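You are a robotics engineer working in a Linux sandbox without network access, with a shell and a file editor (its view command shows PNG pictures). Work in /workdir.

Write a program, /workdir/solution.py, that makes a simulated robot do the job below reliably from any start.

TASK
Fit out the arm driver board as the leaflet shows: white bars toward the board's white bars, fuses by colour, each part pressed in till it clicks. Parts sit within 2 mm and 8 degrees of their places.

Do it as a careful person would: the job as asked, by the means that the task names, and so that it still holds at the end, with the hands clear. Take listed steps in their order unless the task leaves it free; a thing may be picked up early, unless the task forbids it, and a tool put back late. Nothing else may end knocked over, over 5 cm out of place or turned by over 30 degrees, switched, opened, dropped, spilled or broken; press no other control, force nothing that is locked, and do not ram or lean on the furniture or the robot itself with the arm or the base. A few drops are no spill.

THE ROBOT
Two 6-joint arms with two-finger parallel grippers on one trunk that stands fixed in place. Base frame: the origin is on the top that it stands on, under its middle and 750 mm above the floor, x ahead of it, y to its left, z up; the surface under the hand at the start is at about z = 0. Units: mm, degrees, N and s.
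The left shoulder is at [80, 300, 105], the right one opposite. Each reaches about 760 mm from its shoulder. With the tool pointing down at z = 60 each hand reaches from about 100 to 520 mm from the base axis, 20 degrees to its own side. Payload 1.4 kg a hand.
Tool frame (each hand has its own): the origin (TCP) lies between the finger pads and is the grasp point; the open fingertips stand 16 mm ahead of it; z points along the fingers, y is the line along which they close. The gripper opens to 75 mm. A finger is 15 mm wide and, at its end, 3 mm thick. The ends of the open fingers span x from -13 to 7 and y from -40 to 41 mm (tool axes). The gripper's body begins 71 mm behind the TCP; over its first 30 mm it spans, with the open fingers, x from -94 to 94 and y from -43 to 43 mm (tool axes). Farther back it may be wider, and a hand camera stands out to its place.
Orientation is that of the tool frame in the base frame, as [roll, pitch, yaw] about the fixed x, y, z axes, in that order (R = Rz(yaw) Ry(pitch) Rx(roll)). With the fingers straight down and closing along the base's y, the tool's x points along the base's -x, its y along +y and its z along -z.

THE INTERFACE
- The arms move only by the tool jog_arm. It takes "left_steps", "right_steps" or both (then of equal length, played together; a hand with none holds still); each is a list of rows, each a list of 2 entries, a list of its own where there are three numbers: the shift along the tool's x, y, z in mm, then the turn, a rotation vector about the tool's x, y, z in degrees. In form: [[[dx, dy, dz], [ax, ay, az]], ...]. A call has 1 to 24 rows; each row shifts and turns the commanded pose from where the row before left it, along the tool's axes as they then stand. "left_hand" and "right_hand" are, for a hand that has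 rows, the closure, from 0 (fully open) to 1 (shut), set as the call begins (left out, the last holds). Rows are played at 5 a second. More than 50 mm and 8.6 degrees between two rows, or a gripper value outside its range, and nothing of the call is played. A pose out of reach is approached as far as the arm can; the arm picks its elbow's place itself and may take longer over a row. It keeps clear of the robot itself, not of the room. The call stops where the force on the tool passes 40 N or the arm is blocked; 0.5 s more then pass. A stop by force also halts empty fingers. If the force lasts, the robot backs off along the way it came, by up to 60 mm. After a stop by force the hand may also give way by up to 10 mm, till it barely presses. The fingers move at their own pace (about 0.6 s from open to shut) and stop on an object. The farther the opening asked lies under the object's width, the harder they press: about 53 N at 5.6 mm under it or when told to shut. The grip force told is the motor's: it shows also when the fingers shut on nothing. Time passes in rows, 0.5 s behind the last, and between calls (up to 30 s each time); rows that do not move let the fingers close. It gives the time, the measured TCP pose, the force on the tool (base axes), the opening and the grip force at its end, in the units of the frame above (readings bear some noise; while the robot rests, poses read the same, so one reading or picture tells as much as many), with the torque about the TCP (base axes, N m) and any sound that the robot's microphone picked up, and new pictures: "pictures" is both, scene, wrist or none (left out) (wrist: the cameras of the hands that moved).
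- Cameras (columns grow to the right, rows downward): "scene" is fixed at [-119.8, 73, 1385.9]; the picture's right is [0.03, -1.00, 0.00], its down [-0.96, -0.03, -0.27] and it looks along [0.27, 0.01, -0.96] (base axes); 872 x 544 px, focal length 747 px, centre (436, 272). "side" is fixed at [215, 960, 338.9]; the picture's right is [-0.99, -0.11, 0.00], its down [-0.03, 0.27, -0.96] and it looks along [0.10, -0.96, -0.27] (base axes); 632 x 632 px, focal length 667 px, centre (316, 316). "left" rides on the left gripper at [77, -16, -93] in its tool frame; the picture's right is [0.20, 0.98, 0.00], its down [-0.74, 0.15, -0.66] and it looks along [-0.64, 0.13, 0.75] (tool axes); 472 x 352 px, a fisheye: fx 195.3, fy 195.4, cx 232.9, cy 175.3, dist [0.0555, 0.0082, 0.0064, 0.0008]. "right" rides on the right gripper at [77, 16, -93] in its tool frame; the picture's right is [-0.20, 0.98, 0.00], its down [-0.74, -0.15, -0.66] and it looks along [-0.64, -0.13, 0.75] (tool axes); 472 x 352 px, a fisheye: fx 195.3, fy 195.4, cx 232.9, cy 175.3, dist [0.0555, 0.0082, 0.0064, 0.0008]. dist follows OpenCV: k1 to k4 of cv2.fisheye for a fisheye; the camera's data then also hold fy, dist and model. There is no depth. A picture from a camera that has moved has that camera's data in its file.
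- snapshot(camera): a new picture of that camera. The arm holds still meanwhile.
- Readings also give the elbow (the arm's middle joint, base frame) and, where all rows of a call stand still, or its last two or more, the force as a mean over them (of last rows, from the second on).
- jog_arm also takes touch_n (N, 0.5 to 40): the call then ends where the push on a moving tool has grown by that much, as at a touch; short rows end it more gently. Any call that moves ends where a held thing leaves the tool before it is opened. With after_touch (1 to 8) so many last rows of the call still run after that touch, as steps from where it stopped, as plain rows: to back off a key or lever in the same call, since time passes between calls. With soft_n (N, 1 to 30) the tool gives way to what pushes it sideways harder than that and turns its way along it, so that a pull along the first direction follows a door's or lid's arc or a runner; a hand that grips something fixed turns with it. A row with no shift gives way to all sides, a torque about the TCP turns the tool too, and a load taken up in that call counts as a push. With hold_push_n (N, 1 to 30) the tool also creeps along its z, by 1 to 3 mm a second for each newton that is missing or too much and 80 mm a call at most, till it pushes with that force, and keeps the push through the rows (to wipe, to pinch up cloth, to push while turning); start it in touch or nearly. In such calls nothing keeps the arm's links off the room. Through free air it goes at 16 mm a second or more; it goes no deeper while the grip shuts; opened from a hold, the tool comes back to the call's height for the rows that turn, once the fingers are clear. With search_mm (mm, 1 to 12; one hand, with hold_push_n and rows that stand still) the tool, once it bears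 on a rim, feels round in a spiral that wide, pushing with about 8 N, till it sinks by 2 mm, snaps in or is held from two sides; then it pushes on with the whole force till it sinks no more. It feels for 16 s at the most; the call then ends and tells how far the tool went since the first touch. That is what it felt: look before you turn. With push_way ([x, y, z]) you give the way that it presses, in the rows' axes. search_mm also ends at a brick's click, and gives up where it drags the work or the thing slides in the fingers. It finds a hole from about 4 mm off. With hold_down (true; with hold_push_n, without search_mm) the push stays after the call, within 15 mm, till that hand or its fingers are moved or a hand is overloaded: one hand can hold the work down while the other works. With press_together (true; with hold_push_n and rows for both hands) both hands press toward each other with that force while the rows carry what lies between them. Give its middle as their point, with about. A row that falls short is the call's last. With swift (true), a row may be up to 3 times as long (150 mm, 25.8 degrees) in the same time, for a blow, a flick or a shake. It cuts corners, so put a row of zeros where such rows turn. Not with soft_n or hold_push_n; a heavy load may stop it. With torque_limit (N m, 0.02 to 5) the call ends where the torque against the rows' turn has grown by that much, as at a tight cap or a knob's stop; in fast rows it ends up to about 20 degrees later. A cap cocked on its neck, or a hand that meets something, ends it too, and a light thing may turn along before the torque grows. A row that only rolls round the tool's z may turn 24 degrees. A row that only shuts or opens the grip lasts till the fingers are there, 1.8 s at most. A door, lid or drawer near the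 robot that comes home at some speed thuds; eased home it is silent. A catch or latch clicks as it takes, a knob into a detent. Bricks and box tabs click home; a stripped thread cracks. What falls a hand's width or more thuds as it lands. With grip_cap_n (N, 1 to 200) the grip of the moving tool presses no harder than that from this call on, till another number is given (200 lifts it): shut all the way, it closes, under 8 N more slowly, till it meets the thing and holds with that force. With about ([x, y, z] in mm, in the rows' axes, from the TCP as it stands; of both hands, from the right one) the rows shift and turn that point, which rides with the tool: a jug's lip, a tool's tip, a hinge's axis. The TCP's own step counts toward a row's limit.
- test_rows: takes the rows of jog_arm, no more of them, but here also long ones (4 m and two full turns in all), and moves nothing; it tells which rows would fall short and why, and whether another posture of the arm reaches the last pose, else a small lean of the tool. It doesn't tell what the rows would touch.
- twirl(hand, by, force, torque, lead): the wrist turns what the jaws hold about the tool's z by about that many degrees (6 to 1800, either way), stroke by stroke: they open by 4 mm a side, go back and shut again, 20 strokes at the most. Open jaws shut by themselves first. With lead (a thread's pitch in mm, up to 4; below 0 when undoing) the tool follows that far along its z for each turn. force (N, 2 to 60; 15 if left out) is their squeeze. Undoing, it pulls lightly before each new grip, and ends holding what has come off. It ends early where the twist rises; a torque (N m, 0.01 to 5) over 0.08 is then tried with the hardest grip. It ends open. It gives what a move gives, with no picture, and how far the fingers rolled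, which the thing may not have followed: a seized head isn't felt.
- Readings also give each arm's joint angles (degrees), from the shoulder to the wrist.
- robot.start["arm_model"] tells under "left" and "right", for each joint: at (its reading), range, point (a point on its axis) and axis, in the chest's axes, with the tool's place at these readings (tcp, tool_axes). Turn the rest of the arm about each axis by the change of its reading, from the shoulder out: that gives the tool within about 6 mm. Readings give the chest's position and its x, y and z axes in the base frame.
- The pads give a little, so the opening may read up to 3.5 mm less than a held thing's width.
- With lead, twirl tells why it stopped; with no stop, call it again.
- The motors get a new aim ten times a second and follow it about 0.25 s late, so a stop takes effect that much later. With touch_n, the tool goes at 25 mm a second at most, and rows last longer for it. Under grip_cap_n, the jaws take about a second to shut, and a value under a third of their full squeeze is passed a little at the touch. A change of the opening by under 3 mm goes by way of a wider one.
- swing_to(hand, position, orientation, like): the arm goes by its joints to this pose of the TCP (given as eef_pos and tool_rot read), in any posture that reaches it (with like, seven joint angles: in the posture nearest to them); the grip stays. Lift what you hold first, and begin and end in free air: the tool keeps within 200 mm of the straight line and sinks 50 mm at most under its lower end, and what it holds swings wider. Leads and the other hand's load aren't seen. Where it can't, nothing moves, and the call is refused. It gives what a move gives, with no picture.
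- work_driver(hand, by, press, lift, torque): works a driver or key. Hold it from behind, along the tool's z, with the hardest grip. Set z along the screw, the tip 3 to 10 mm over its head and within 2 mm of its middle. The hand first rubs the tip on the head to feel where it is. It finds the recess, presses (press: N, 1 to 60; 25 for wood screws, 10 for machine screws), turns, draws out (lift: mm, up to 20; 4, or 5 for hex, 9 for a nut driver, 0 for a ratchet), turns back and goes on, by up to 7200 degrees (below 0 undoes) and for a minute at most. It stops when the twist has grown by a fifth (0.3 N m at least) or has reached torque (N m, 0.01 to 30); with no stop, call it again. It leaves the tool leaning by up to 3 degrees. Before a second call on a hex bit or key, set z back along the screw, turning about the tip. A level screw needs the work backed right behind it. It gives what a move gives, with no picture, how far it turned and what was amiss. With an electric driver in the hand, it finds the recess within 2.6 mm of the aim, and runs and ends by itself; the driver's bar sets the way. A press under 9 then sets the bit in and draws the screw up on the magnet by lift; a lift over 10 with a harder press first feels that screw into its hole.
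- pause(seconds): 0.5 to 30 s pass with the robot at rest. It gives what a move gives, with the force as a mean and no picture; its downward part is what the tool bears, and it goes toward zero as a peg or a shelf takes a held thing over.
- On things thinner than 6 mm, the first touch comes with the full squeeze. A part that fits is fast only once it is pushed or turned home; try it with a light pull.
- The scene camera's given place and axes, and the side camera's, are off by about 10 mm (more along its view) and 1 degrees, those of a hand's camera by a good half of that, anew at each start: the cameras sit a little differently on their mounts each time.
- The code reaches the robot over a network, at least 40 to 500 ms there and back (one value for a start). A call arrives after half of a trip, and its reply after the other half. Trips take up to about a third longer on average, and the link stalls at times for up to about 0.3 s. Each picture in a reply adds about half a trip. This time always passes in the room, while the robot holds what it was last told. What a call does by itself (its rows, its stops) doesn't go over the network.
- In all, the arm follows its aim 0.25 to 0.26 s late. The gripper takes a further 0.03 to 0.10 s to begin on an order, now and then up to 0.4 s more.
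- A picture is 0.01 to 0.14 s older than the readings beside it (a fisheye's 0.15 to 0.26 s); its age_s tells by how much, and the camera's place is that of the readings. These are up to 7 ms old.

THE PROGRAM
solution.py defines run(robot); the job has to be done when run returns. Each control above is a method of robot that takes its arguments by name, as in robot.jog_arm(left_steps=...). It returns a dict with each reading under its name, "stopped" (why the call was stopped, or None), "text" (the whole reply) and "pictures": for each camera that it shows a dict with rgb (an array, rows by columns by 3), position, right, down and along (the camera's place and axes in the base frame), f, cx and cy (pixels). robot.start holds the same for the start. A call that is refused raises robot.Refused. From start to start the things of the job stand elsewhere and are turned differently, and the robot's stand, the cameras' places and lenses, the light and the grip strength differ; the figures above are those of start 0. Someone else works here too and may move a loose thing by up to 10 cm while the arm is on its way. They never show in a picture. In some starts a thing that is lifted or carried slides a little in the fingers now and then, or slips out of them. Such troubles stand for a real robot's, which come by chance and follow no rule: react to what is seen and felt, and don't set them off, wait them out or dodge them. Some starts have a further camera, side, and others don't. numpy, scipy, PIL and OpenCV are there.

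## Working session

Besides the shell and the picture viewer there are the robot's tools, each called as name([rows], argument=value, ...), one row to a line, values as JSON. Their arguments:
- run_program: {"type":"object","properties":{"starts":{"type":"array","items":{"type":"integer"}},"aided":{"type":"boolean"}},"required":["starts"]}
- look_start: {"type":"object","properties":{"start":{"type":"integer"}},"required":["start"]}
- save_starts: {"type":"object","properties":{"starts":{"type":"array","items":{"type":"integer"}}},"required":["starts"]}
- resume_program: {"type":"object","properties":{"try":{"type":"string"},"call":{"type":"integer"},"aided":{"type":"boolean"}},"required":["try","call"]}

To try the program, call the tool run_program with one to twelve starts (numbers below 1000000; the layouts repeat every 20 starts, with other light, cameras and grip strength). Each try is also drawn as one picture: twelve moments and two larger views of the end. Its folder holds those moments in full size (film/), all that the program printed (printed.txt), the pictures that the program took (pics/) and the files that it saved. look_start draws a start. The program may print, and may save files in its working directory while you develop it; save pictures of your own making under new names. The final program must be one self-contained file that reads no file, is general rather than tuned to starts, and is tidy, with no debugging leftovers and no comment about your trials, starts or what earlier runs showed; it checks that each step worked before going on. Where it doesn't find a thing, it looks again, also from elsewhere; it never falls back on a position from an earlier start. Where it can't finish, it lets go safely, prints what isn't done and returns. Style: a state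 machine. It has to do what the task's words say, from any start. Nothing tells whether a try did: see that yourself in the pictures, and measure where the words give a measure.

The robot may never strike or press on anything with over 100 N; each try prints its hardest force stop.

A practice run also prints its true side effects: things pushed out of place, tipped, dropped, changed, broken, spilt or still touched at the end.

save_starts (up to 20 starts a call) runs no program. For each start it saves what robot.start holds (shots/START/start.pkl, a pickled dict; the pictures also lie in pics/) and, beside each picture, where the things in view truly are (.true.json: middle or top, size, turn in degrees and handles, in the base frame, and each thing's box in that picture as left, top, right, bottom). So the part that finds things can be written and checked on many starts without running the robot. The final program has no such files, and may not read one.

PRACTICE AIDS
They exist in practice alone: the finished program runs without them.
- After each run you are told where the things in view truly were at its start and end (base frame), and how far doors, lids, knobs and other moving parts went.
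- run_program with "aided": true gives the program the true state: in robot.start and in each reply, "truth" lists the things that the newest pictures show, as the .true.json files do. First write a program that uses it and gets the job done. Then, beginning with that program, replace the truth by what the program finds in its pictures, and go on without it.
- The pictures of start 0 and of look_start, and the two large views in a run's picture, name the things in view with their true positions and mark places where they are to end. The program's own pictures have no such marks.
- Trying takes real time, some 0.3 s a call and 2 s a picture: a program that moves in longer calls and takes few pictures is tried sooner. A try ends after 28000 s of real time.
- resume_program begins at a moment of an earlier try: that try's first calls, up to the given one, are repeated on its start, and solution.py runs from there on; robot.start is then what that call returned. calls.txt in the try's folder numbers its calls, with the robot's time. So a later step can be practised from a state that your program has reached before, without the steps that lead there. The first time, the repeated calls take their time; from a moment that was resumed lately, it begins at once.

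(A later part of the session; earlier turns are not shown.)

```bash
cd /workdir; cat src/b_vision.py
```

```text
# ----------------------------------------------------------- render and match

def box(material, x, y, z):
    return material, np.array(list(itertools.product(x, y, z)), float)


def block(material, x, y, length, width, z0, z1):
    return box(material, (x - length / 2, x + length / 2), (y - width / 2, y + width / 2), (z0, z1))


def disc(material, x, y, radius, z0, z1):
    angles = (np.arange(8) + 0.5) * np.pi / 4
    return material, np.array([(x + radius * np.cos(a), y + radius * np.sin(a), z) for a in angles for z in (z0, z1)])


def hull_planes(corners):
    planes = ConvexHull(corners).equations
    return planes[np.unique(planes.round(4) + 0.0, axis=0, return_index=True)[1]]


class Model:
    """Convex solids.  Faces of one material that look the same way form a region of one colour."""

    def __init__(self, solids):
        self.regions, self.spans, self.starts = [], [], []
        planes, ids, points = [], [], []
        for material, corners in solids:
            faces, size = hull_planes(corners), np.ptp(corners, axis=0)
            self.spans.append((len(planes), len(planes) + len(faces)))
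            for face in faces:
                axis = int(np.abs(face[:3]).argmax())
                region = (material, axis, 1 if face[axis] > 0 else -1)
                if size.min() < 0.35:
                    region = (material, int(size.argmin()), 1)
                if region not in self.regions:
                    self.regions.append(region)
                planes.append(face)
                ids.append(self.regions.index(region))
            if size.max() > 45:  # long edges bend in a fisheye picture
                i, j = np.triu_indices(len(corners), 1)
                corners = np.vstack([corners] + [corners[i] * t + corners[j] * (1 - t) for t in (0.2, 0.4, 0.6, 0.8)])
            self.starts.append(sum(map(len, points)))
            points.append(corners)
        self.planes, self.ids, self.points = np.array(planes), np.array(ids), np.vstack(points)
        self.paint = np.array([PAINT[name.split(":")[0]] for name, _, _ in self.regions]) / 255
        self.facing = np.array([sign * np.eye(3)[axis] for _, axis, sign in self.regions])

    def colours(self, T):
        """The colour to expect of each region under light from above."""
        return self.paint * (0.72 + 0.28 * self.facing @ T[2, :3])[:, None]


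class View:
    """A fisheye picture and the pose of its camera."""

    BLUR = 0.85

    def __init__(self, picture, T):
        self.image, self.T = picture["rgb"].astype(np.float32) / 255, T
        self.focal = np.array([picture["f"], picture["fy"]])
        self.centre = np.array([picture["cx"], picture["cy"]])
        self.angles = np.linspace(0, 2.2, 600)
        self.radii = self.angles * np.polyval(list(picture["dist"][::-1]) + [1], self.angles ** 2)
        height, width = self.image.shape[:2]
        self.size = np.array([width, height])
        u, v = np.meshgrid(np.arange(width), np.arange(height))
        self.valid = (np.hypot(u - width / 2, v - height / 2) < width / 2 - 8).astype(np.float32)

    def project(self, points):
        """Pixels of points given in the camera's frame."""
        r = np.hypot(points[..., 0], points[..., 1]) + 1e-9
        radius = np.interp(np.arctan2(r, points[..., 2]), self.angles, self.radii)
        return points[..., :2] * (radius / r)[..., None] * self.focal + self.centre

    def pixels(self, points):
        """Pixels of points given in the world."""
        return self.project((points - self.T[:3, 3]) @ self.T[:3, :3])

    def rays(self, u, v):
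        x, y = (u - self.centre[0]) / self.focal[0], (v - self.centre[1]) / self.focal[1]
        r = np.hypot(x, y) + 1e-9
        angle = np.interp(r, self.radii, self.angles)
        return np.stack([x * np.sin(angle) / r, y * np.sin(angle) / r, np.cos(angle)])

    def sample(self, points, image=None):
        """Colours at a grid of world points, and where they are valid."""
        at = self.pixels(points).astype(np.float32)
        source = self.image if image is None else image
        return cv2.remap(source, at, None, cv2.INTER_LINEAR), cv2.remap(self.valid, at, None, cv2.INTER_LINEAR) > 0.99

    def hide(self, model, T, margin):
        """A copy of the view in which a model, grown by some pixels, is masked out."""
        mask = np.zeros(self.valid.shape, np.uint8)
        for corners in np.split(self.pixels(apply(T, model.points)), model.starts[1:]):
            cv2.fillConvexPoly(mask, cv2.convexHull(corners.round().astype(np.int32)), 1)
        view = copy.copy(self)
        view.valid = self.valid * (1 - cv2.dilate(mask, np.ones((2 * margin + 1,) * 2, np.uint8)))
        return view

    def share_seen(self, points):
        return self.sample(points[None])[1].mean()


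def smooth(image, sigma):
    size = 2 * int(2.6 * sigma + 0.5) + 1
    return cv2.GaussianBlur(image, (size, size), sigma, borderType=cv2.BORDER_REPLICATE).reshape(image.shape)


def fill(image, known):
    """Spreads the known pixels into the rest."""
    weight = known.astype(np.float32)[..., None] + 1e-9
    both = np.concatenate([image * weight, weight], -1)
    total = both + both.mean((0, 1)) * 1e-5
    for k, sigma in enumerate((1.2, 3, 8)):
        total += smooth(both, sigma) * 0.03 ** (k + 1)
    return total[..., :3] / total[..., 3:]


class Patch:
    """The part of a view around some world points, in cells of `step` pixels with 2 x 2 rays each."""

    FINE = 2

    def __init__(self, view, points, margin, step=1):
        at = view.pixels(points)
        low = np.clip(at.min(0) - margin, 0, view.size - 4 * step).astype(int)
        high = np.clip(at.max(0) + margin, low + 4 * step, view.size).astype(int)
        self.view, self.step, self.low = view, step, low
        self.width, self.height = width, height = (high - low) // step
        cut = np.s_[low[1]:low[1] + height * step, low[0]:low[0] + width * step]
        self.image = cv2.resize(view.image[cut], (width, height), interpolation=cv2.INTER_AREA)
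        self.valid = cv2.resize(view.valid[cut], (width, height), interpolation=cv2.INTER_AREA)
        self.blur = view.BLUR / step
        if step > 1:
            self.image, self.blur = smooth(self.image, 0.7), np.hypot(self.blur, 0.7)
        j, i = np.meshgrid(np.arange(width * self.FINE), np.arange(height * self.FINE))
        self.cell = i // self.FINE * width + j // self.FINE
        u = low[0] - 0.5 + (j + (i * 0.382 + 0.2) % 1) * step / self.FINE
        v = low[1] - 0.5 + (i + (j * 0.382 + 0.7) % 1) * step / self.FINE
        self.rays = view.rays(u, v).astype(np.float32)
        self.set_scenery(())

    def set_scenery(self, scenery):
        """Renders the (model, pose) pairs that stay put while another model is matched."""
        self.near, self.label = np.zeros(self.cell.shape, np.float32), np.zeros(self.cell.shape, np.int32)
        self.colours = np.zeros((1, 3))
        for model, T in scenery:
            self.cast(model, T, self.near, self.label, len(self.colours))
            self.colours = np.vstack([self.colours, model.colours(T)])

    def cast(self, model, T, near, label, first):
        """Draws region numbers from `first` on into label, and inverse distances into near."""
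        T = inv(self.view.T) @ T
        normals = model.planes[:, :3] @ T[:3, :3].T
        offsets = normals @ T[:3, 3] - model.planes[:, 3]
        scaled = (normals / np.where(abs(offsets) < 1e-6, 1e-6, offsets)[:, None]).astype(np.float32)
        at = (self.view.project(apply(T, model.points)) - self.low + 0.5) * self.FINE / self.step
        lows = np.clip(np.minimum.reduceat(at, model.starts) - 2, 0, near.shape[::-1]).astype(int).tolist()
        highs = np.clip(np.maximum.reduceat(at, model.starts) + 3, 0, near.shape[::-1]).astype(int).tolist()
        for (a, b), (x0, y0), (x1, y1) in zip(model.spans, lows, highs):
            if x1 <= x0 or y1 <= y0:
                continue
            front = offsets[a:b] < 0
            if not front.any():
                continue
            rays = self.rays[:, y0:y1, x0:x1].reshape(3, -1)
            entries = scaled[a:b][front] @ rays
            entry = entries.min(0)
            hit = np.flatnonzero((entry > near[y0:y1, x0:x1].ravel()) & (entry > (scaled[a:b][~front] @ rays).max(0)))
            y, x = np.divmod(hit, x1 - x0)
            near[y + y0, x + x0] = entry[hit]
            label[y + y0, x + x0] = first + model.ids[a:b][front][entries[:, hit].argmin(0)]


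class Match:
    """How well a model at pose T explains a patch, with the colours of its regions left free."""

    def __init__(self, patch, model, T, stiffness=1.0):
        self.patch, self.model, self.T = patch, model, T
        self.noise, self.band = (0.06, 3) if patch.step == 1 else (0.1, 5)
        self.near, label = patch.near.copy(), patch.label.copy()
        patch.cast(model, T, self.near, label, len(patch.colours))
        expected = np.vstack([patch.colours, model.colours(T)])
        present = np.bincount(label.ravel(), minlength=len(expected)) > 0
        present[0] = True
        self.used = np.flatnonzero(present)
        self.label = (np.cumsum(present) - 1)[label]
        self.own = self.used >= len(patch.colours)
        count = len(self.used)
        shares = np.bincount((patch.cell * count + self.label).ravel(), minlength=patch.valid.size * count)
        shares = smooth(shares.astype(np.float32).reshape(patch.height, patch.width, -1) / patch.FINE ** 2, patch.blur)
        self.cover = shares[..., self.own].sum(-1)
        self.area = (self.cover * patch.valid).sum()
        bare = (shares[..., 0] > 0.97) & (patch.valid > 0.9)
        if patch.step == 1 or not bare.any():
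            self.ground = fill(patch.image, bare)
        else:
            self.ground = np.broadcast_to(np.median(patch.image[bare], 0), patch.image.shape)
        seen = (patch.image - shares[..., :1] * self.ground).reshape(-1, 3)
        shares, valid = shares[..., 1:].reshape(len(seen), -1), patch.valid.ravel()
        self.expected, weight = expected[self.used[1:]], valid
        for _ in range(2):
            weighted = shares * weight[:, None]
            self.colours = np.linalg.solve(weighted.T @ shares + stiffness * np.eye(count - 1),
                                           weighted.T @ seen + stiffness * self.expected).astype(np.float32)
            rest = seen - shares @ self.colours
            weight = valid / (1 + (rest ** 2).sum(1) / (3 * self.noise) ** 2)
        self.areas, self.rest = valid @ shares, rest.reshape(patch.image.shape)
        self.trust = weight.reshape(patch.height, patch.width, 1)
        self.detail = self.high_pass(self.rest)
        error = (self.detail ** 2).sum(-1).ravel() / self.noise ** 2
        self.weight, self.cost = valid / (1 + error), valid @ np.log1p(error)

    def high_pass(self, image):
        """Takes out slow changes of light, such as shadows and sheen."""
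        return image - smooth(image * self.trust, self.band) / (smooth(self.trust, self.band) + 1e-4)

    def slopes(self):
        """Change of the picture with a step of the pose in the model's own frame."""
        patch = self.patch
        T = inv(patch.view.T) @ self.T
        label, near, cell, width = self.label.ravel(), self.near.ravel(), patch.cell.ravel(), self.label.shape[1]
        table, ground = np.vstack([(0, 0, 0), self.colours]).astype(np.float32), self.ground.reshape(-1, 3)
        slopes = np.zeros(patch.valid.size * 18)
        for axis, stride in enumerate((1, width)):
            a = np.flatnonzero(label[:-stride] != label[stride:])
            a = a[a % width < width - 1]
            front = np.where(near[a] > near[a + stride], a, a + stride)
            a, front = a[self.own[label[front]]], front[self.own[label[front]]]
            b = a + stride
            points = (patch.rays.reshape(3, -1)[:, front] / near[front]).T.astype(float)
            at = patch.view.project(points + 0.01 * np.vstack([(0, 0, 0), T[:3, :3].T])[:, None])[..., axis]
            flow = (at[1:] - at[0]).T * 100 / (patch.step * patch.FINE)
            flow = np.hstack([flow, np.cross(apply(inv(T), points), flow)])
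            before, after = (np.where(label[i, None] == 0, ground[cell[i]], table[label[i]]) for i in (a, b))
            change = ((before - after)[:, :, None] * flow[:, None, :]).ravel() / 2
            for i in (a, b):
                slopes += np.bincount((cell[i][:, None] * 18 + np.arange(18)).ravel(), change, slopes.size)
        slopes = slopes.astype(np.float32).reshape(patch.height, patch.width, 18)
        return self.high_pass(smooth(slopes, patch.blur)).reshape(-1, 6)

    def normal_equations(self):
        slopes = self.slopes()
        weighted = slopes * np.repeat(self.weight, 3)[:, None] / self.noise ** 2
        return (weighted.T @ slopes).astype(float), (weighted.T @ self.detail.ravel()).astype(float)


def fit(view, model, T, sigma, levels=((2, 5), (1, 5)), scenery=(), stiffness=1.0):
    """Moves a model from T until it matches the view, coarse to fine.  Returns the last Match."""
    start, prior = T, np.diag(1 / sigma ** 2)
    for step, rounds in levels:
        patch = Patch(view, apply(T, model.points), 7 * step, step)
        patch.set_scenery(scenery)
        for _ in range(rounds):
            match = Match(patch, model, T, stiffness)
            match.information, pull = match.normal_equations()
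            move = np.linalg.solve(match.information + prior, pull + prior @ log6(inv(T) @ start))
            T = T @ exp6(1.3 * move)
            if move @ match.information @ move < 0.3:
                break
    match.T = T
    return match
```

```bash
cd /workdir; cat src/c_models.py src/d_arm.py
```

```text
# -------------------------------------------------------------------- models

PAINT = dict(plate=(130, 130, 140), pcb=(15, 100, 60), white=(225, 220, 210), socket=(35, 42, 62), slot=(8, 10, 14),
             red=(200, 40, 50), blue=(50, 115, 200), yellow=(235, 195, 50), green=(70, 170, 90), shade=(50, 55, 45),
             text=(120, 160, 140), steel=(190, 195, 205), brass=(170, 140, 50), purple=(85, 35, 130),
             alu=(190, 195, 210), black=(25, 25, 28), orange=(215, 120, 35), glass=(40, 55, 80), navy=(25, 60, 130),
             finger=(25, 24, 24), pink=(210, 140, 150), tray=(200, 195, 200), grey=(120, 125, 130))
PCB_TOP = 13.0
DRIVER_X, RELAY_X, FUSE_X, PLUG_X = (-66, -22, 22, 66), (43, 78), (-72, -42, -12), (26.1, 66.1)


def board_solids():
    """The bare board: x along its long side, y toward the row of drivers."""
    solids = [block("plate", 0, 0, 200, 150, 0, 5.5), block("pcb", 0, 0, 186, 136.4, PCB_TOP - 1.6, PCB_TOP)]

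    def stand(material, x, y, length, width, top):
        solids.append(block(material, x, y, length, width, PCB_TOP, top))

    def mark(material, x, y, length, width, z=PCB_TOP):
        solids.append(block(material, x, y, length, width, z, z + 0.1))

    for x, lettering in zip(DRIVER_X, (18, 14, 23, 21)):
        stand("socket:driver", x, 41.24, 26.7, 32, 21.4)
        mark("white", x, 20.8, 25.3, 3.5)
        mark("text", x, 61.9, lettering, 4.5)
        for side in (-1, 1):
            mark("slot", x + side * 10.55, 41.24, 2.9, 28.7, 21.4)
    stand("socket", -56, -5.6, 51.7, 23.7, 21.4)
    mark("white", -86.3, -5.6, 3.5, 22.5)
    stand("socket", 3, -5.6, 24.6, 27.8, 21.4)
    mark("white", 3, -24.2, 23.4, 3.5)
    for side in (-1, 1):
        mark("slot", -56, -5.6 + side * 9.05, 48.2, 2.9, 21.4)
        mark("slot", 3, -5.6 + side * 11.1, 21.1, 2.9, 21.4)
    for x in RELAY_X:
        stand("socket", x, -5.6, 23.6, 16.8, 23.8)
        mark("white", x - 16.1, -5.6, 3.5, 14.7)
        mark("text", x, 7.3, 9, 4.5)
        mark("slot", x - 6.7, -5.6, 3.1, 8, 23.8)
        mark("slot", x + 5.4, -5.6, 8.9, 3.1, 23.8)
    for x in PLUG_X:
        mark("white", x, -58.2, 22.3, 3.5)
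        mark("shade", x, -47.6, 20, 8.5)
        for side in (-1, 1):
            stand("green", x + side * 11, -47.6, 1.9, 11.8, 23.3)
            stand("green", x, -47.6 + side * 5.08, 20, 1.63, 23.3)
    for x, colour in zip(FUSE_X, ("red", "blue", "yellow")):
        stand(colour, x, -47.6, 22.1, 9.1, 23.3)
        mark("text", x, -38.8, 14, 4.5)
        for side in (-1, 1):
            mark("shade:" + colour, x + side * 4.6, -47.6, 7.2, 2.7, 23.3)
    for x, y in [*itertools.product((-88, 88), (-62.9, 62.9)), (0, 18.3)]:
        solids.append(disc("steel", x, y, 1.9, PCB_TOP, 14.7))
    return solids


# Sections of a finger: z, the two ends in x, the inner face, the outer face at the low and at the high x.
FINGER = ((13.8, -6.0, 5.85, 0, 2, 2.75), (-7.2, -24.4, 5.4, 0.3, 5, 6.5), (-24, -40.5, 5.9, 1.8, 8, 11.7),
          (-39, -57.8, 5.6, 2.5, 13, 18.6), (-55, -88, 7.7, 2.7, 17, 22.1))


def finger_solids(gap):
    return [(f"finger:{side}{k}",
             np.array([(x, side * (gap / 2 + y), z) for z, low, high, inner, thin, thick in FINGER[k:k + 2]
                       for x, y in ((low, inner), (high, inner), (high, thick), (low, thin))]))
            for side in (-1, 1) for k in range(len(FINGER) - 1)]


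def palm_model(gap):
    """What else of the gripper shows in its own camera."""
    roots = [box("finger", (-88, 9), (side * gap / 2, side * (gap / 2 + 23)), (-72, -54)) for side in (-1, 1)]
    return Model(roots + [box("finger", (-94, 13), (y, y + 31), (-85, -67)) for y in (-62, -31, 0, 31)])


BOARD = Model(board_solids())

# --------------------------------------------------------------- calibration

class Calibration:
    """Where the hand cameras truly are, learnt from the sight of things that lie flat on the table.

    An arm's errors are its foot's pose, joint offsets, the camera's mount, play and sag under load.
    """

    SIGMA = np.r_[spread((12, 12, 8), (1.2, 1.2, 2)), DEG * np.array([1, 1.5, 2, 3, 2, 3]), spread(3, 0.5),
                  np.full(6, 0.1 * DEG), DEG * np.array([0.01, 0.06, 0.06, 0.3, 0.3, 0.01])]
    WOBBLE = spread(0.35, 0.12)

    def __init__(self, mounts):
        self.mounts = mounts
        self.errors = {side: np.zeros(30) for side in SIDES}
        self.places = np.zeros((0, 3))
        self.sights = []

    @staticmethod
    def joint_errors(errors, way, load):
        return errors[..., 6:12] - errors[..., 18:24] * way + errors[..., 24:30] * load

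    @staticmethod
    def foot(side, errors):
        return pose(p=ARM_FOOT[side]) @ exp6(errors[..., :6]) @ inv(pose(p=ARM_FOOT[side]))

    def camera(self, side, q, way=0.0, errors=None):
        """True pose of a camera at joint readings q, reached by moving each joint the given way."""
        errors = self.errors[side] if errors is None else errors
        flange = forward(side, q + self.joint_errors(errors, way, gravity_load(q)))
        return self.foot(side, errors) @ flange @ self.mounts[side] @ exp6(errors[..., 12:18])

    def readings(self, side, camera, way=0.0):
        """The inverse of camera(), with the margin to the end of the joints' range."""
        errors = self.errors[side]
        flange = inv(self.foot(side, errors)) @ camera @ inv(self.mounts[side] @ exp6(errors[12:18]))
        true, margin = inverse(side, flange)
        q = true - self.joint_errors(errors, way, gravity_load(true))
        return q, np.minimum(margin, inverse(side, forward(side, q))[1])

    def new_place(self, T):
        self.places = np.vstack([self.places, (T[0, 3], T[1, 3], yaw_of(T))])
        return len(self.places) - 1

    def place(self, index):
        return flat_pose(*self.places[index])

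    def add(self, view, index, match):
        """Notes that a view shows the thing at place `index` as matched."""
        covariance = 4 * np.linalg.inv(match.information + np.diag(spread(50, 20) ** -2)) + np.diag(self.WOBBLE ** 2)
        whiten = np.linalg.cholesky(np.linalg.inv(covariance)).T
        self.sights.append((view.side, view.q, view.way, index, inv(view.T) @ match.T, whiten))

    def solve(self, rounds=3):
        """Adjusts errors and places to all sights.  Returns each sight's misfit, in standard deviations."""
        size, tiny = 60 + self.places.size, 1e-3
        misfits = np.zeros(len(self.sights))
        for _ in range(rounds):
            scale = np.r_[self.SIGMA, self.SIGMA, np.tile((300, 300, 1.0), len(self.places))]
            normal, pull = np.eye(size), np.zeros(size)
            for k, side in enumerate(SIDES):
                pull[30 * k:30 * k + 30] = -self.errors[side] / self.SIGMA
                chosen = [i for i, sight in enumerate(self.sights) if sight[0] == side]
                if not chosen:
                    continue
                _, q, way, index, seen, whiten = map(np.array, zip(*(self.sights[i] for i in chosen)))
                nudges = np.vstack([np.zeros(33), np.diag(np.r_[self.SIGMA, 300, 300, 1.0]) * tiny])[:, None]
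                cameras = self.camera(side, q, way, self.errors[side] + nudges[..., :30])
                places = flat_pose(*np.moveaxis(self.places[index] + nudges[..., 30:], -1, 0))
                rest = np.einsum("nij,knj->nik", whiten, log6(inv(places) @ cameras @ seen))
                misfits[chosen] = np.linalg.norm(rest[..., 0], axis=1) / np.sqrt(6)
                for r, place, misfit in zip(rest, index, misfits[chosen]):
                    columns = np.r_[30 * k + np.arange(30), 60 + 3 * place + np.arange(3)]
                    slopes, weight = (r[:, 1:] - r[:, :1]) / tiny, 1 / (1 + (misfit / 2) ** 2)
                    normal[np.ix_(columns, columns)] += weight * slopes.T @ slopes
                    pull[columns] -= weight * slopes.T @ r[:, 0]
            move = np.linalg.solve(normal, pull) * scale
            for k, side in enumerate(SIDES):
                self.errors[side] = self.errors[side] + move[30 * k:30 * k + 30]
            self.places = self.places + move[60:].reshape(-1, 3)
        return misfits


class Lag:
    """How far each joint comes to rest short of its command, by load and direction; a Kalman filter."""

    def __init__(self):
        self.state = DEG * np.array([(0, 0, 0.35, 0, 0, 0), (0, 0, 0.1, 0.13, 0, 0), (-0.45, 0, 0.3, 0.12, 0, 0),
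                                     (0.2, 0, 0.35, 0.4, 0, 0), (0, 0, 0.5, 0.6, 0, 0), (0, 0, 0.65, 0, 0, 0)])
        self.covariance = np.tile(np.diag((DEG * np.array([0.3, 0.08, 0.2, 0.06, 0.1, 0.1])) ** 2), (6, 1, 1))

    @staticmethod
    def features(q, way):
        load = gravity_load(q)
        return np.stack([np.ones_like(load), load, way, way * abs(load), way > 0, way < 0], -1)

    def expect(self, q, way):
        return (self.features(q, way) * self.state).sum(-1)

    def learn(self, q, way, lag, slid, travel):
        """Takes in the lag of the joints that were sliding at the end of a free move."""
        keep = np.exp(-travel / (25 * DEG))
        fade = np.diag([1, 1, 1, 1, keep, keep])
        self.state = self.state @ fade
        self.covariance = fade @ self.covariance @ fade + (np.eye(6) - fade ** 2) * (0.12 * DEG) ** 2
        features = self.features(q, way)
        for j in np.flatnonzero(slid):
            spreads = self.covariance[j] @ features[j]
            gain = spreads / (features[j] @ spreads + (0.07 * DEG) ** 2)
            self.state[j] += gain * np.clip(lag[j] - features[j] @ self.state[j], -DEG, DEG)
            self.covariance[j] -= np.outer(gain, spreads)


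# -------------------------------------------------------------------- motion

class Stopped(Exception):
    """A move ended early, on a force or a block."""


def read_pose(reply, side):
    R = Rotation.from_euler("xyz", reply[side + "_tool_rot"], degrees=True).as_matrix()
    return pose(R, reply[side + "_eef_pos"])


def given_mount(reply, side):
    picture = reply["pictures"][side]
    R = Rotation.from_matrix(np.array([picture["right"], picture["down"], picture["along"]]).T).as_matrix()
    return inv(read_pose(reply, side)) @ pose(R, picture["position"])


class Arm:
    """One arm with its hand.  All poses in and out are true ones, by the calibration."""

    OPEN = 75.0

    def __init__(self, robot, side, calibration):
        self.robot, self.side, self.calibration = robot, side, calibration
        self.mount = calibration.mounts[side]
        self.lag, self.way, self.push = Lag(), np.zeros(6), np.zeros(6)
        self.note(robot.start)
        self.command = self.q
        self.sounds = []

    def note(self, reply):
        self.reply, self.gap = reply, reply[self.side + "_finger_gap"]
        self.q = inverse(self.side, read_pose(reply, self.side))[0]

    @property
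    def T(self):
        return self.tool(self.q, self.way)

    def tool(self, q, way=0.0):
        return self.calibration.camera(self.side, q, way) @ inv(self.mount)

    def joints(self, T, way=0.0):
        return self.calibration.readings(self.side, T @ self.mount, way)

    def resync(self):
        """Gives the arm an absolute command, as the last one is unknown at the start and after a stop."""
        command = self.q + self.lag.expect(self.q, np.zeros(6))
        T = forward(self.side, command)
        self.note(self.robot.swing_to(hand=self.side, position=T[:3, 3].tolist(),
                                      orientation=Rotation.from_matrix(T[:3, :3]).as_euler("xyz", True).tolist()))
        self.command, self.push = command, np.zeros(6)

    def send(self, commands, gap=None, pictures="none", **options):
        """Plays commanded joint angles as rows of jog_arm."""
        waypoints = [self.command]
        for command in np.clip(commands, JOINT_RANGE[:, 0] + 0.4 * DEG, JOINT_RANGE[:, 1] - 0.4 * DEG):
            waypoints += list(self.arc(waypoints[-1], command, 48, 8.3))
        poses = forward(self.side, np.array(waypoints))
        rows = [[step[:3].tolist(), (step[3:] / DEG).tolist()] for step in log6(inv(poses[:-1]) @ poses[1:])]
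        if gap is not None:
            options[self.side + "_hand"] = float(np.clip(1 - gap / self.OPEN, 0, 1))
        for first in range(0, len(rows), 24):
            self.note(self.robot.jog_arm(**{self.side + "_steps": rows[first:first + 24]}, **options,
                                         pictures=pictures if first + 24 >= len(rows) else "none"))
            if self.reply["stopped"] or "out of reach" in self.reply["text"]:
                self.command, self.push = self.q, np.zeros(6)
                raise Stopped(self.reply["stopped"] or "out of reach")
        self.command = waypoints[-1]

    def follow(self, path, free=True, still=1, **options):
        """Moves through joint readings, leading each joint by its lag.  Returns a View if one is asked for."""
        start, turned, pushes = self.q, self.q.copy(), []
        for q in path:
            moving = abs(q - turned) > np.where(np.sign(q - turned) == self.push, 0, 0.06 * DEG)
            self.push = np.where(moving, np.sign(q - turned), self.push)
            turned = np.where(moving, q, turned)
            pushes.append(self.push)
        commands = list(path + self.lag.expect(np.array(path), np.array(pushes)))
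        self.send(commands + commands[-1:] * still, **options)
        trail = np.vstack([start, path[:-1]]) if len(path) > 1 else start[None]
        slid = ((self.q - trail) * self.push).max(0) > 0.25 * DEG
        self.way = np.where(slid, self.push, np.clip(self.way + (self.q - start) / (0.15 * DEG), -1, 1))
        if free:
            self.lag.learn(self.q, self.push, self.command - self.q, slid, abs(self.q - start).max())
        return self.view() if "pictures" in options else None

    def arc(self, start, end, mm=42, degrees=7):
        """Joint angles on the straight way from start to end, no more than a row apart."""
        count = 1
        while True:
            path = np.linspace(start, end, count + 1)
            poses = forward(self.side, path)
            distance, angle = gap_between(poses[:-1], poses[1:])
            excess = max(distance.max() / mm, angle.max() / (degrees * DEG))
            if excess <= 1:
                return path[1:]
            count = int(count * excess) + 1

    def swing(self, T, **options):
        return self.follow(self.arc(self.q, self.joints(T)[0]), **options)

    def slide(self, T, step=15.0, **options):
        """Moves the tool along a straight line."""
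        start = self.T
        distance, angle = gap_between(start, T)
        count = int(max(distance / step, angle / (6 * DEG))) + 1
        poses = blend(start, T, np.arange(1, count + 1) / count)
        way = np.sign(self.joints(T)[0] - self.joints(start)[0])
        return self.follow(self.joints(poses, way)[0], **options)

    def stay(self, rows=1, **options):
        self.send([self.command] * rows, **options)
        return self.view() if "pictures" in options else None

    def view(self):
        """The picture of the last reply, with the gripper's body masked out."""
        view = View(self.reply["pictures"][self.side], self.calibration.camera(self.side, self.q, self.way))
        view.side, view.q, view.way, view.gap = self.side, self.q, self.way, self.gap
        view.fingers = Model(finger_solids(self.gap)), self.T
        return view.hide(palm_model(self.gap), self.T, 3)

    def find_fingers(self, views):
        """Measures the camera's mount from the open fingers, which alone stay sharp in the mean of many views."""
        mean = View(dict(self.reply["pictures"][self.side], rgb=255 * np.mean([v.image for v in views], 0)), self.mount)
        fingers = Model(finger_solids(views[0].gap))
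        mean.valid[int(mean.pixels(np.array([(6.0, y, -40.0) for y in (-55, 55)]))[:, 1].min()):] = 0
        patch = Patch(mean, fingers.points, 40, 2)
        light = patch.image.sum(-1)
        dark = np.clip(0.55 - light / np.percentile(light[patch.valid > 0.9], 60), -0.3, 0.3) * patch.valid

        def overlap(T):
            near, label = patch.near.copy(), patch.label.copy()
            patch.cast(fingers, T, near, label, 1)
            return dark.ravel()[patch.cell[label > 0]].sum()

        best = np.eye(4)
        for step in (8, 5, 3, 2, 1):
            best = max((best @ shift(*way) for way in itertools.product((-step, 0, step), repeat=3)), key=overlap)
        self.mount = inv(fit(mean, fingers, best, spread(4, 0.1), ((2, 5), (1, 10))).T) @ self.mount
```

```bash
cd /workdir; cat dev/aid.py; cat dev/e3.py dev/e4.py; cat build.sh use.sh solution.py
```

```text
from sol import *
import pickle, time
np.set_printoptions(precision=2,suppress=True,linewidth=170)
D6=lambda T:log6(T)/spread(1,1)
HANDP=np.array([[x,y,z] for x in(-94,0) for y in(-50,50) for z in(-57,-100)]+[[x,y,16] for x in(-13,7) for y in(-40,40)]+[[94,y,-85] for y in(-32,32)]+[[-70,y,-40] for y in (-60,60)])
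def mask_body(view,fingers=True):
    poly=[np.array([[171,146],[60,258],[95,310],[110,352],[345,352],[372,298],[295,165],[282,168],[265,292],[160,292]])] if fingers else [np.array([[40,262],[95,352],[400,352],[400,262]])]
    m=np.zeros(view.valid.shape,np.uint8); cv2.fillPoly(m,poly,1)
    if fingers: m=cv2.dilate(m,np.ones((25,25),np.uint8))
    if view.side=='right': m=m[:,::-1]
    view.valid=view.valid*(1-m)
class Rob:
    """records truth and replies"""
    def __init__(s,robot): s.robot=robot; s.start=robot.start; s.Refused=robot.Refused; s.truth={}; s.take(robot.start)
    def take(s,r):
        s.last=r.get('truth') or []
        for t in s.last: s.truth[(t['name'],)]=t
    def __getattr__(s,name):
        def call(**k):
            r=getattr(s.robot,name)(**k); s.take(r)
            for key in r:
                if not any(key.endswith(x) for x in ('stopped','text','time_s','eef_pos','tool_rot','force','torque','gap','angles','elbow','position','axes','pictures','truth','taken')) and 'allow' not in key: print('   !',key,':',str(r[key])[:200])
            if r.get('stopped'): print('   ! stopped',r['stopped'])
            return r
        return call
class Aid:
    def __init__(s,robot):
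        s.robot=Rob(robot); s.things=list(robot.start['truth']); s.log=[]
        s.cal=Calibration({h:given_mount(robot.start,h) for h in SIDES}); s.arms={h:Arm(s.robot,h,s.cal) for h in SIDES}
        s.k=s.cal.new_place(s.true_board()); s.rng=np.random.default_rng(0); s.fing={h:[] for h in SIDES}
        for a in s.arms.values(): a.resync()
    def true_board(s):
        t=s.robot.truth[('arm driver board',)]; return flat_pose(t['centre'][0],t['centre'][1],t['yaw']*DEG)
    def B(s): return s.cal.place(s.k)
    def gauge(s): return s.B()@inv(s.true_board())
    def keep(s,a,tag,cam=None):
        pic=a.reply['pictures'][a.side] if cam is None else s.robot.snapshot(camera=cam)['pictures'][cam]
        s.log.append(dict(side=a.side,cam=cam,tag=tag,pic=pic,q=a.q,way=a.way,gap=a.gap,T=a.T,C=s.cal.camera(a.side,a.q,a.way),truth=s.robot.last,B=s.B(),gauge=s.gauge()))
    def save(s): pickle.dump((s.log,s.cal,{h:a.mount for h,a in s.arms.items()}),open('log.pkl','wb'))
    def safe(s,a,T,low=55):
        q,m=a.joints(T)
        if m<.05: return False
        P=apply(a.tool(a.arc(a.q,q)),HANDP); W=links(a.side,q)[4][:3,3]
        return P[...,2].min()>min(low,apply(a.T,HANDP)[:,2].min()-2) and P[-1,:,2].min()>low and (P[...,0]-.3*P[...,2]).max()<490 and np.hypot(P[...,0],P[...,1]).min()>110 and W[0]<470 and W[1]*(1 if a.side=='left' else -1)>-140
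    def look_pose(s,a,p,far=(0,1e9),low=55,span=(160,170,170),aim=.8):
        for i in range(8000):
            r=s.rng; T=tool_pose(p*[1,1,0]+[r.uniform(-span[0],110),r.uniform(-span[1],span[1]),r.uniform(50,span[2])],r.uniform(-150,150)*DEG,r.uniform(-45,45)*DEG,r.uniform(-30,30)*DEG)
            v=apply(inv(T@a.mount),[p])[0]; d=np.linalg.norm(v)
            if v[2]<aim*d or v[1]>-.02*d or not far[0]<d<far[1]: continue
            if s.safe(a,T,low): return T
    def see_board(s,a,v,scenery=()):
        mask_body(v); B=s.B(); m=fit(v,BOARD,B,spread(30,15),((6,10),(3,8),(2,4),(1,4)),stiffness=3); e=D6(inv(B)@m.T)
        if m.cost/m.area<1.4: s.cal.add(v,s.k,m); s.cal.solve()
        return m,e
    def calibrate(s,h,n=8):
        a=s.arms[h]; views=[]
        for i in range(n):
            v=a.swing(s.look_pose(a,s.B()[:3,3],low=85 if i<2 else 55),still=2,pictures='wrist'); s.keep(a,'board'); m,e=s.see_board(a,v)
            views.append(a.view()); i>=n-2 and print(h,'cost %.2f'%(m.cost/m.area),e)
        a.find_fingers(views); print('mount',D6(inv(s.cal.mounts[h])@a.mount),'kin',s.cal.errors[h][12:18]/spread(1,1))
    def park(s,h):
        a=s.arms[h]; g=1 if h=='left' else -1
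        a.swing(tool_pose([300,300*g,170],0,-20*DEG)); a.swing(tool_pose([250,500*g,170],50*g*DEG,-20*DEG))
    def thing(s,name,near=None):
        c=[t for t in s.things if name in t['name']]
        t=min(c,key=lambda t:np.hypot(*(np.array(t['centre'][:2])-near))) if near is not None else c[0]
        return s.gauge()@flat_pose(t['centre'][0],t['centre'][1],t['yaw']*DEG,t['centre'][2])
def showm(m,sc=3,gamma=.8):
    I=m.patch.image; a=np.hstack([np.clip(I,0,1)**gamma,np.clip(I-m.rest,0,1)**gamma,np.clip(.5+2*m.detail*m.patch.valid[...,None],0,1)])*255
    return cv2.resize(a,None,fx=sc,fy=sc,interpolation=cv2.INTER_NEAREST)
def mkview(e,cal=None,mount=None):
    v=View(e['pic'],e['C'] if cal is None else cal.camera(e['side'],e['q'],e['way'])); v.side,v.q,v.way,v.gap=e['side'],e['q'],e['way'],e['gap']
    T=v.T@inv(mount) if mount is not None else v.T@inv(e['C'])@e['T']; v.fingers=Model(finger_solids(v.gap)),T; return v.hide(palm_model(v.gap),T,3)
def crop(e,p,r=40,sc=4,i=''):
    c=mkview(e).pixels(np.array([p],float))[0].astype(int)
    im=np.pad(e['pic']['rgb'],((200,200),(200,200),(0,0)))[c[1]+200-r:c[1]+200+r,c[0]+200-r:c[0]+200+r]; im=cv2.resize((255*(im/255.)**.75).astype(np.uint8),None,fx=sc,fy=sc,interpolation=cv2.INTER_CUBIC); cv2.putText(im,str(i),(2,12),0,.45,(255,255,0)); return im
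from aid import *
def survey_poses(h):
    g=1 if h=='left' else -1
    return [tool_pose([60+r*np.cos(a*DEG),300*g+g*r*np.sin(a*DEG),z],g*(a+t)*DEG,-4*DEG) for r,a,t,z in((340,0,0,170),(370,-32,-20,170),(380,-60,-15,170),(240,-50,-10,160),(220,0,0,160),(240,55,10,160),(370,65,10,170),(370,32,15,170))]
def near_views(s,a,p,n):
    r=s.rng; N=3000
    Ts=pose(rot(2,r.uniform(-np.pi,np.pi,N))@rot(1,r.uniform(-40,25,N)*DEG)@rot(0,r.uniform(-20,20,N)*DEG)@DOWN,p*[1,1,0]+r.uniform([-90,-90,55],[90,90,90],(N,3)))
    C=Ts@a.mount; v=apply(inv(C),[p])[:,0]; d=np.linalg.norm(v,axis=1); q,m=a.joints(Ts); P=apply(Ts,HANDP)
    ok=(m>.06)&(v[:,1]<-.22*d)&(v[:,1]>-.6*d)&(abs(v[:,0])<.45*d)&(P[...,2].min(1)>45)&((P[...,0]-.45*P[...,2]<s.wall)|(abs(P[...,1]-s.ly)>250)&(P[...,0]<680)).all(1)&(np.hypot(P[...,0],P[...,1]).min(1)>70)&(d<210)
    idx=np.flatnonzero(ok); out=[]; dirs=[]
    for k in range(n):
        if not len(idx): break
        u=(C[idx,:3,3]-p)/d[idx,None]; sc=-d[idx]/100+.7*u[:,2]-.12*abs(q[idx]-a.q).sum(1)+(np.min([np.linalg.norm(u-w,axis=1) for w in dirs],0).clip(0,.7)*2 if dirs else 0)
        i=sc.argmax(); out.append(Ts[idx[i]]); dirs.append(u[i])
    return out
def hop(a,T,**k):
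    P=apply(a.tool(a.arc(a.q,a.joints(T)[0])),HANDP)
    if P[...,2].min()<44 or np.linalg.norm(T[:3,3]-a.T[:3,3])>120:
        g=1 if a.side=='left' else -1; m=(a.T[:3,3]+T[:3,3])/2; az=np.arctan2(m[1]-300*g,m[0]-60); r=min(np.hypot(m[0]-60,m[1]-300*g),340); r=max(r,220)
        q=a.joints(tool_pose([60+r*np.cos(az),300*g+r*np.sin(az),140],az))[0]; q[5]=(a.q[5]+a.joints(T)[0][5])/2; a.follow(a.arc(a.q,q),still=0)
    return a.swing(T,**k)
def run(robot):
    s=Aid(robot)
    for t in s.things: t['start']=1
    s.park('right')
    for h in SIDES:
        a=s.arms[h]
        for T in survey_poses(h): a.swing(T,still=2,pictures='wrist'); s.keep(a,'survey')
        a.swing(survey_poses(h)[0]); s.calibrate(h)
        TM=[t for t in s.things if 'modules tray' in t['name']]; s.wall=470-(50 if TM and TM[0]['centre'][0]<320 else 0); s.ly=s.true_board()[1,3]
        seen={}
        for t in s.things+[t for e in s.log for t in e['truth']]:
            if max(t['size'])<60 and 'plug' not in t['name'].replace('terminal plug','') and all(np.hypot(*(np.array(c[:2])-t['centre'][:2]))>12 for c in seen): seen[tuple(t['centre'])]=t
        for t in sorted(seen.values(),key=lambda t:t['centre'][1]):
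            if (t['centre'][1]>0)!=(h=='left'): continue
            p=apply(s.gauge(),[t['centre']])[0]
            for T in near_views(s,a,p,2): hop(a,T,still=2,pictures='wrist'); s.keep(a,'near '+t['name']); s.log[-1]['thing']=t
        hop(a,survey_poses(h)[0]); s.park(h)
    s.save()
from aid import *
def gr(p,close,appr,tip=10):
    y,z=np.array(close,float),np.array(appr,float); return pose(np.array([np.cross(y,z),y,z]).T,p)@shift(0,0,-tip)
def find(A,B,GA,GB,rng):
    N=40000; T=pose(Rotation.random(N,random_state=1).as_matrix(),rng.uniform([170,-100,90],[380,100,200],(N,3)))
    m=np.minimum(A.joints(T@GA)[1],B.joints(T@GB)[1]); low=np.minimum(apply(T@GA,HANDP)[...,2].min(1),apply(T@GB,HANDP)[...,2].min(1))
    xs=np.minimum(apply(T@GA,HANDP)[...,0].min(1),apply(T@GB,HANDP)[...,0].min(1))
    side=(T@GA@shift(0,0,-100))[:,1,3]-(T@GB@shift(0,0,-100))[:,1,3]
    sc=np.where((low>60)&(xs>80)&(side<-40),m,-9); i=sc.argmax(); print('feasible',(sc>.1).sum(),'best',sc[i],T[i,:3,3],'A',(T[i]@GA)[:3,2],A.joints(T[i]@GA)[0]/DEG,'B',(T[i]@GB)[:3,2],B.joints(T[i]@GB)[0]/DEG); return T[i]
GA=gr((0,0,6),(1,0,0),(0,1,0),12); GB=gr((0,0,15),(0,1,0),(0,0,-1))
if GA[2,0]<0: GA=gr((0,0,6),(-1,0,0),(0,1,0),12)
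def run(robot):
    s=Aid(robot); s.park('right'); s.calibrate('left',6); s.park('left'); s.arms['right'].swing(tool_pose([300,-300,170],0,-20*DEG)); s.calibrate('right',6)
    A,B=s.arms['right'],s.arms['left']; T=find(A,B,GA,GB,s.rng)
    A.swing(tool_pose([300,-200,170],30*DEG,-20*DEG)); A.swing(T@GA,gap=19); B.swing(tool_pose([300,300,170],0,-20*DEG)); B.swing(T@GB@shift(0,0,-120),gap=14)
    for d in(80,50,30,20,12,6,0):
        W=T@GB@shift(0,0,-d)
        try: B.slide(W,still=2,pictures='both')
        except Stopped as e: print('stopped',e)
        print(d,D6(inv(W)@B.T),B.reply['left_force'],B.reply['right_force']); s.keep(B,'hand %d'%d)
    B.stay(3,gap=5,pictures='both'); print(B.gap,B.reply['left_force']); A.stay(1,pictures='wrist'); s.keep(A,'hand A'); s.keep(A,'hand scene','scene')
    B.slide(T@GB@shift(0,0,-60)); s.save()
if __name__=='__main__':
    st=pickle.load(open('/workdir/shots/0/start.pkl','rb')); R=type('R',(),dict(start=st)); cal=Calibration({h:given_mount(st,h) for h in SIDES}); A,B=Arm(R,'right',cal),Arm(R,'left',cal); print(GA)
    for F in(np.eye(4),pose(rot(2,np.pi))): find(A,B,GA,GB@F,np.random.default_rng(0))
#!/bin/bash
cd /workdir; cat src/*.py > dev/sol.py
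#!/bin/bash
printf "import sys\nsys.path.insert(0,'/workdir/dev')\nfrom $1 import run\n" > /workdir/solution.py
import sys
sys.path.insert(0,'/workdir/dev')
from e4 import run
```

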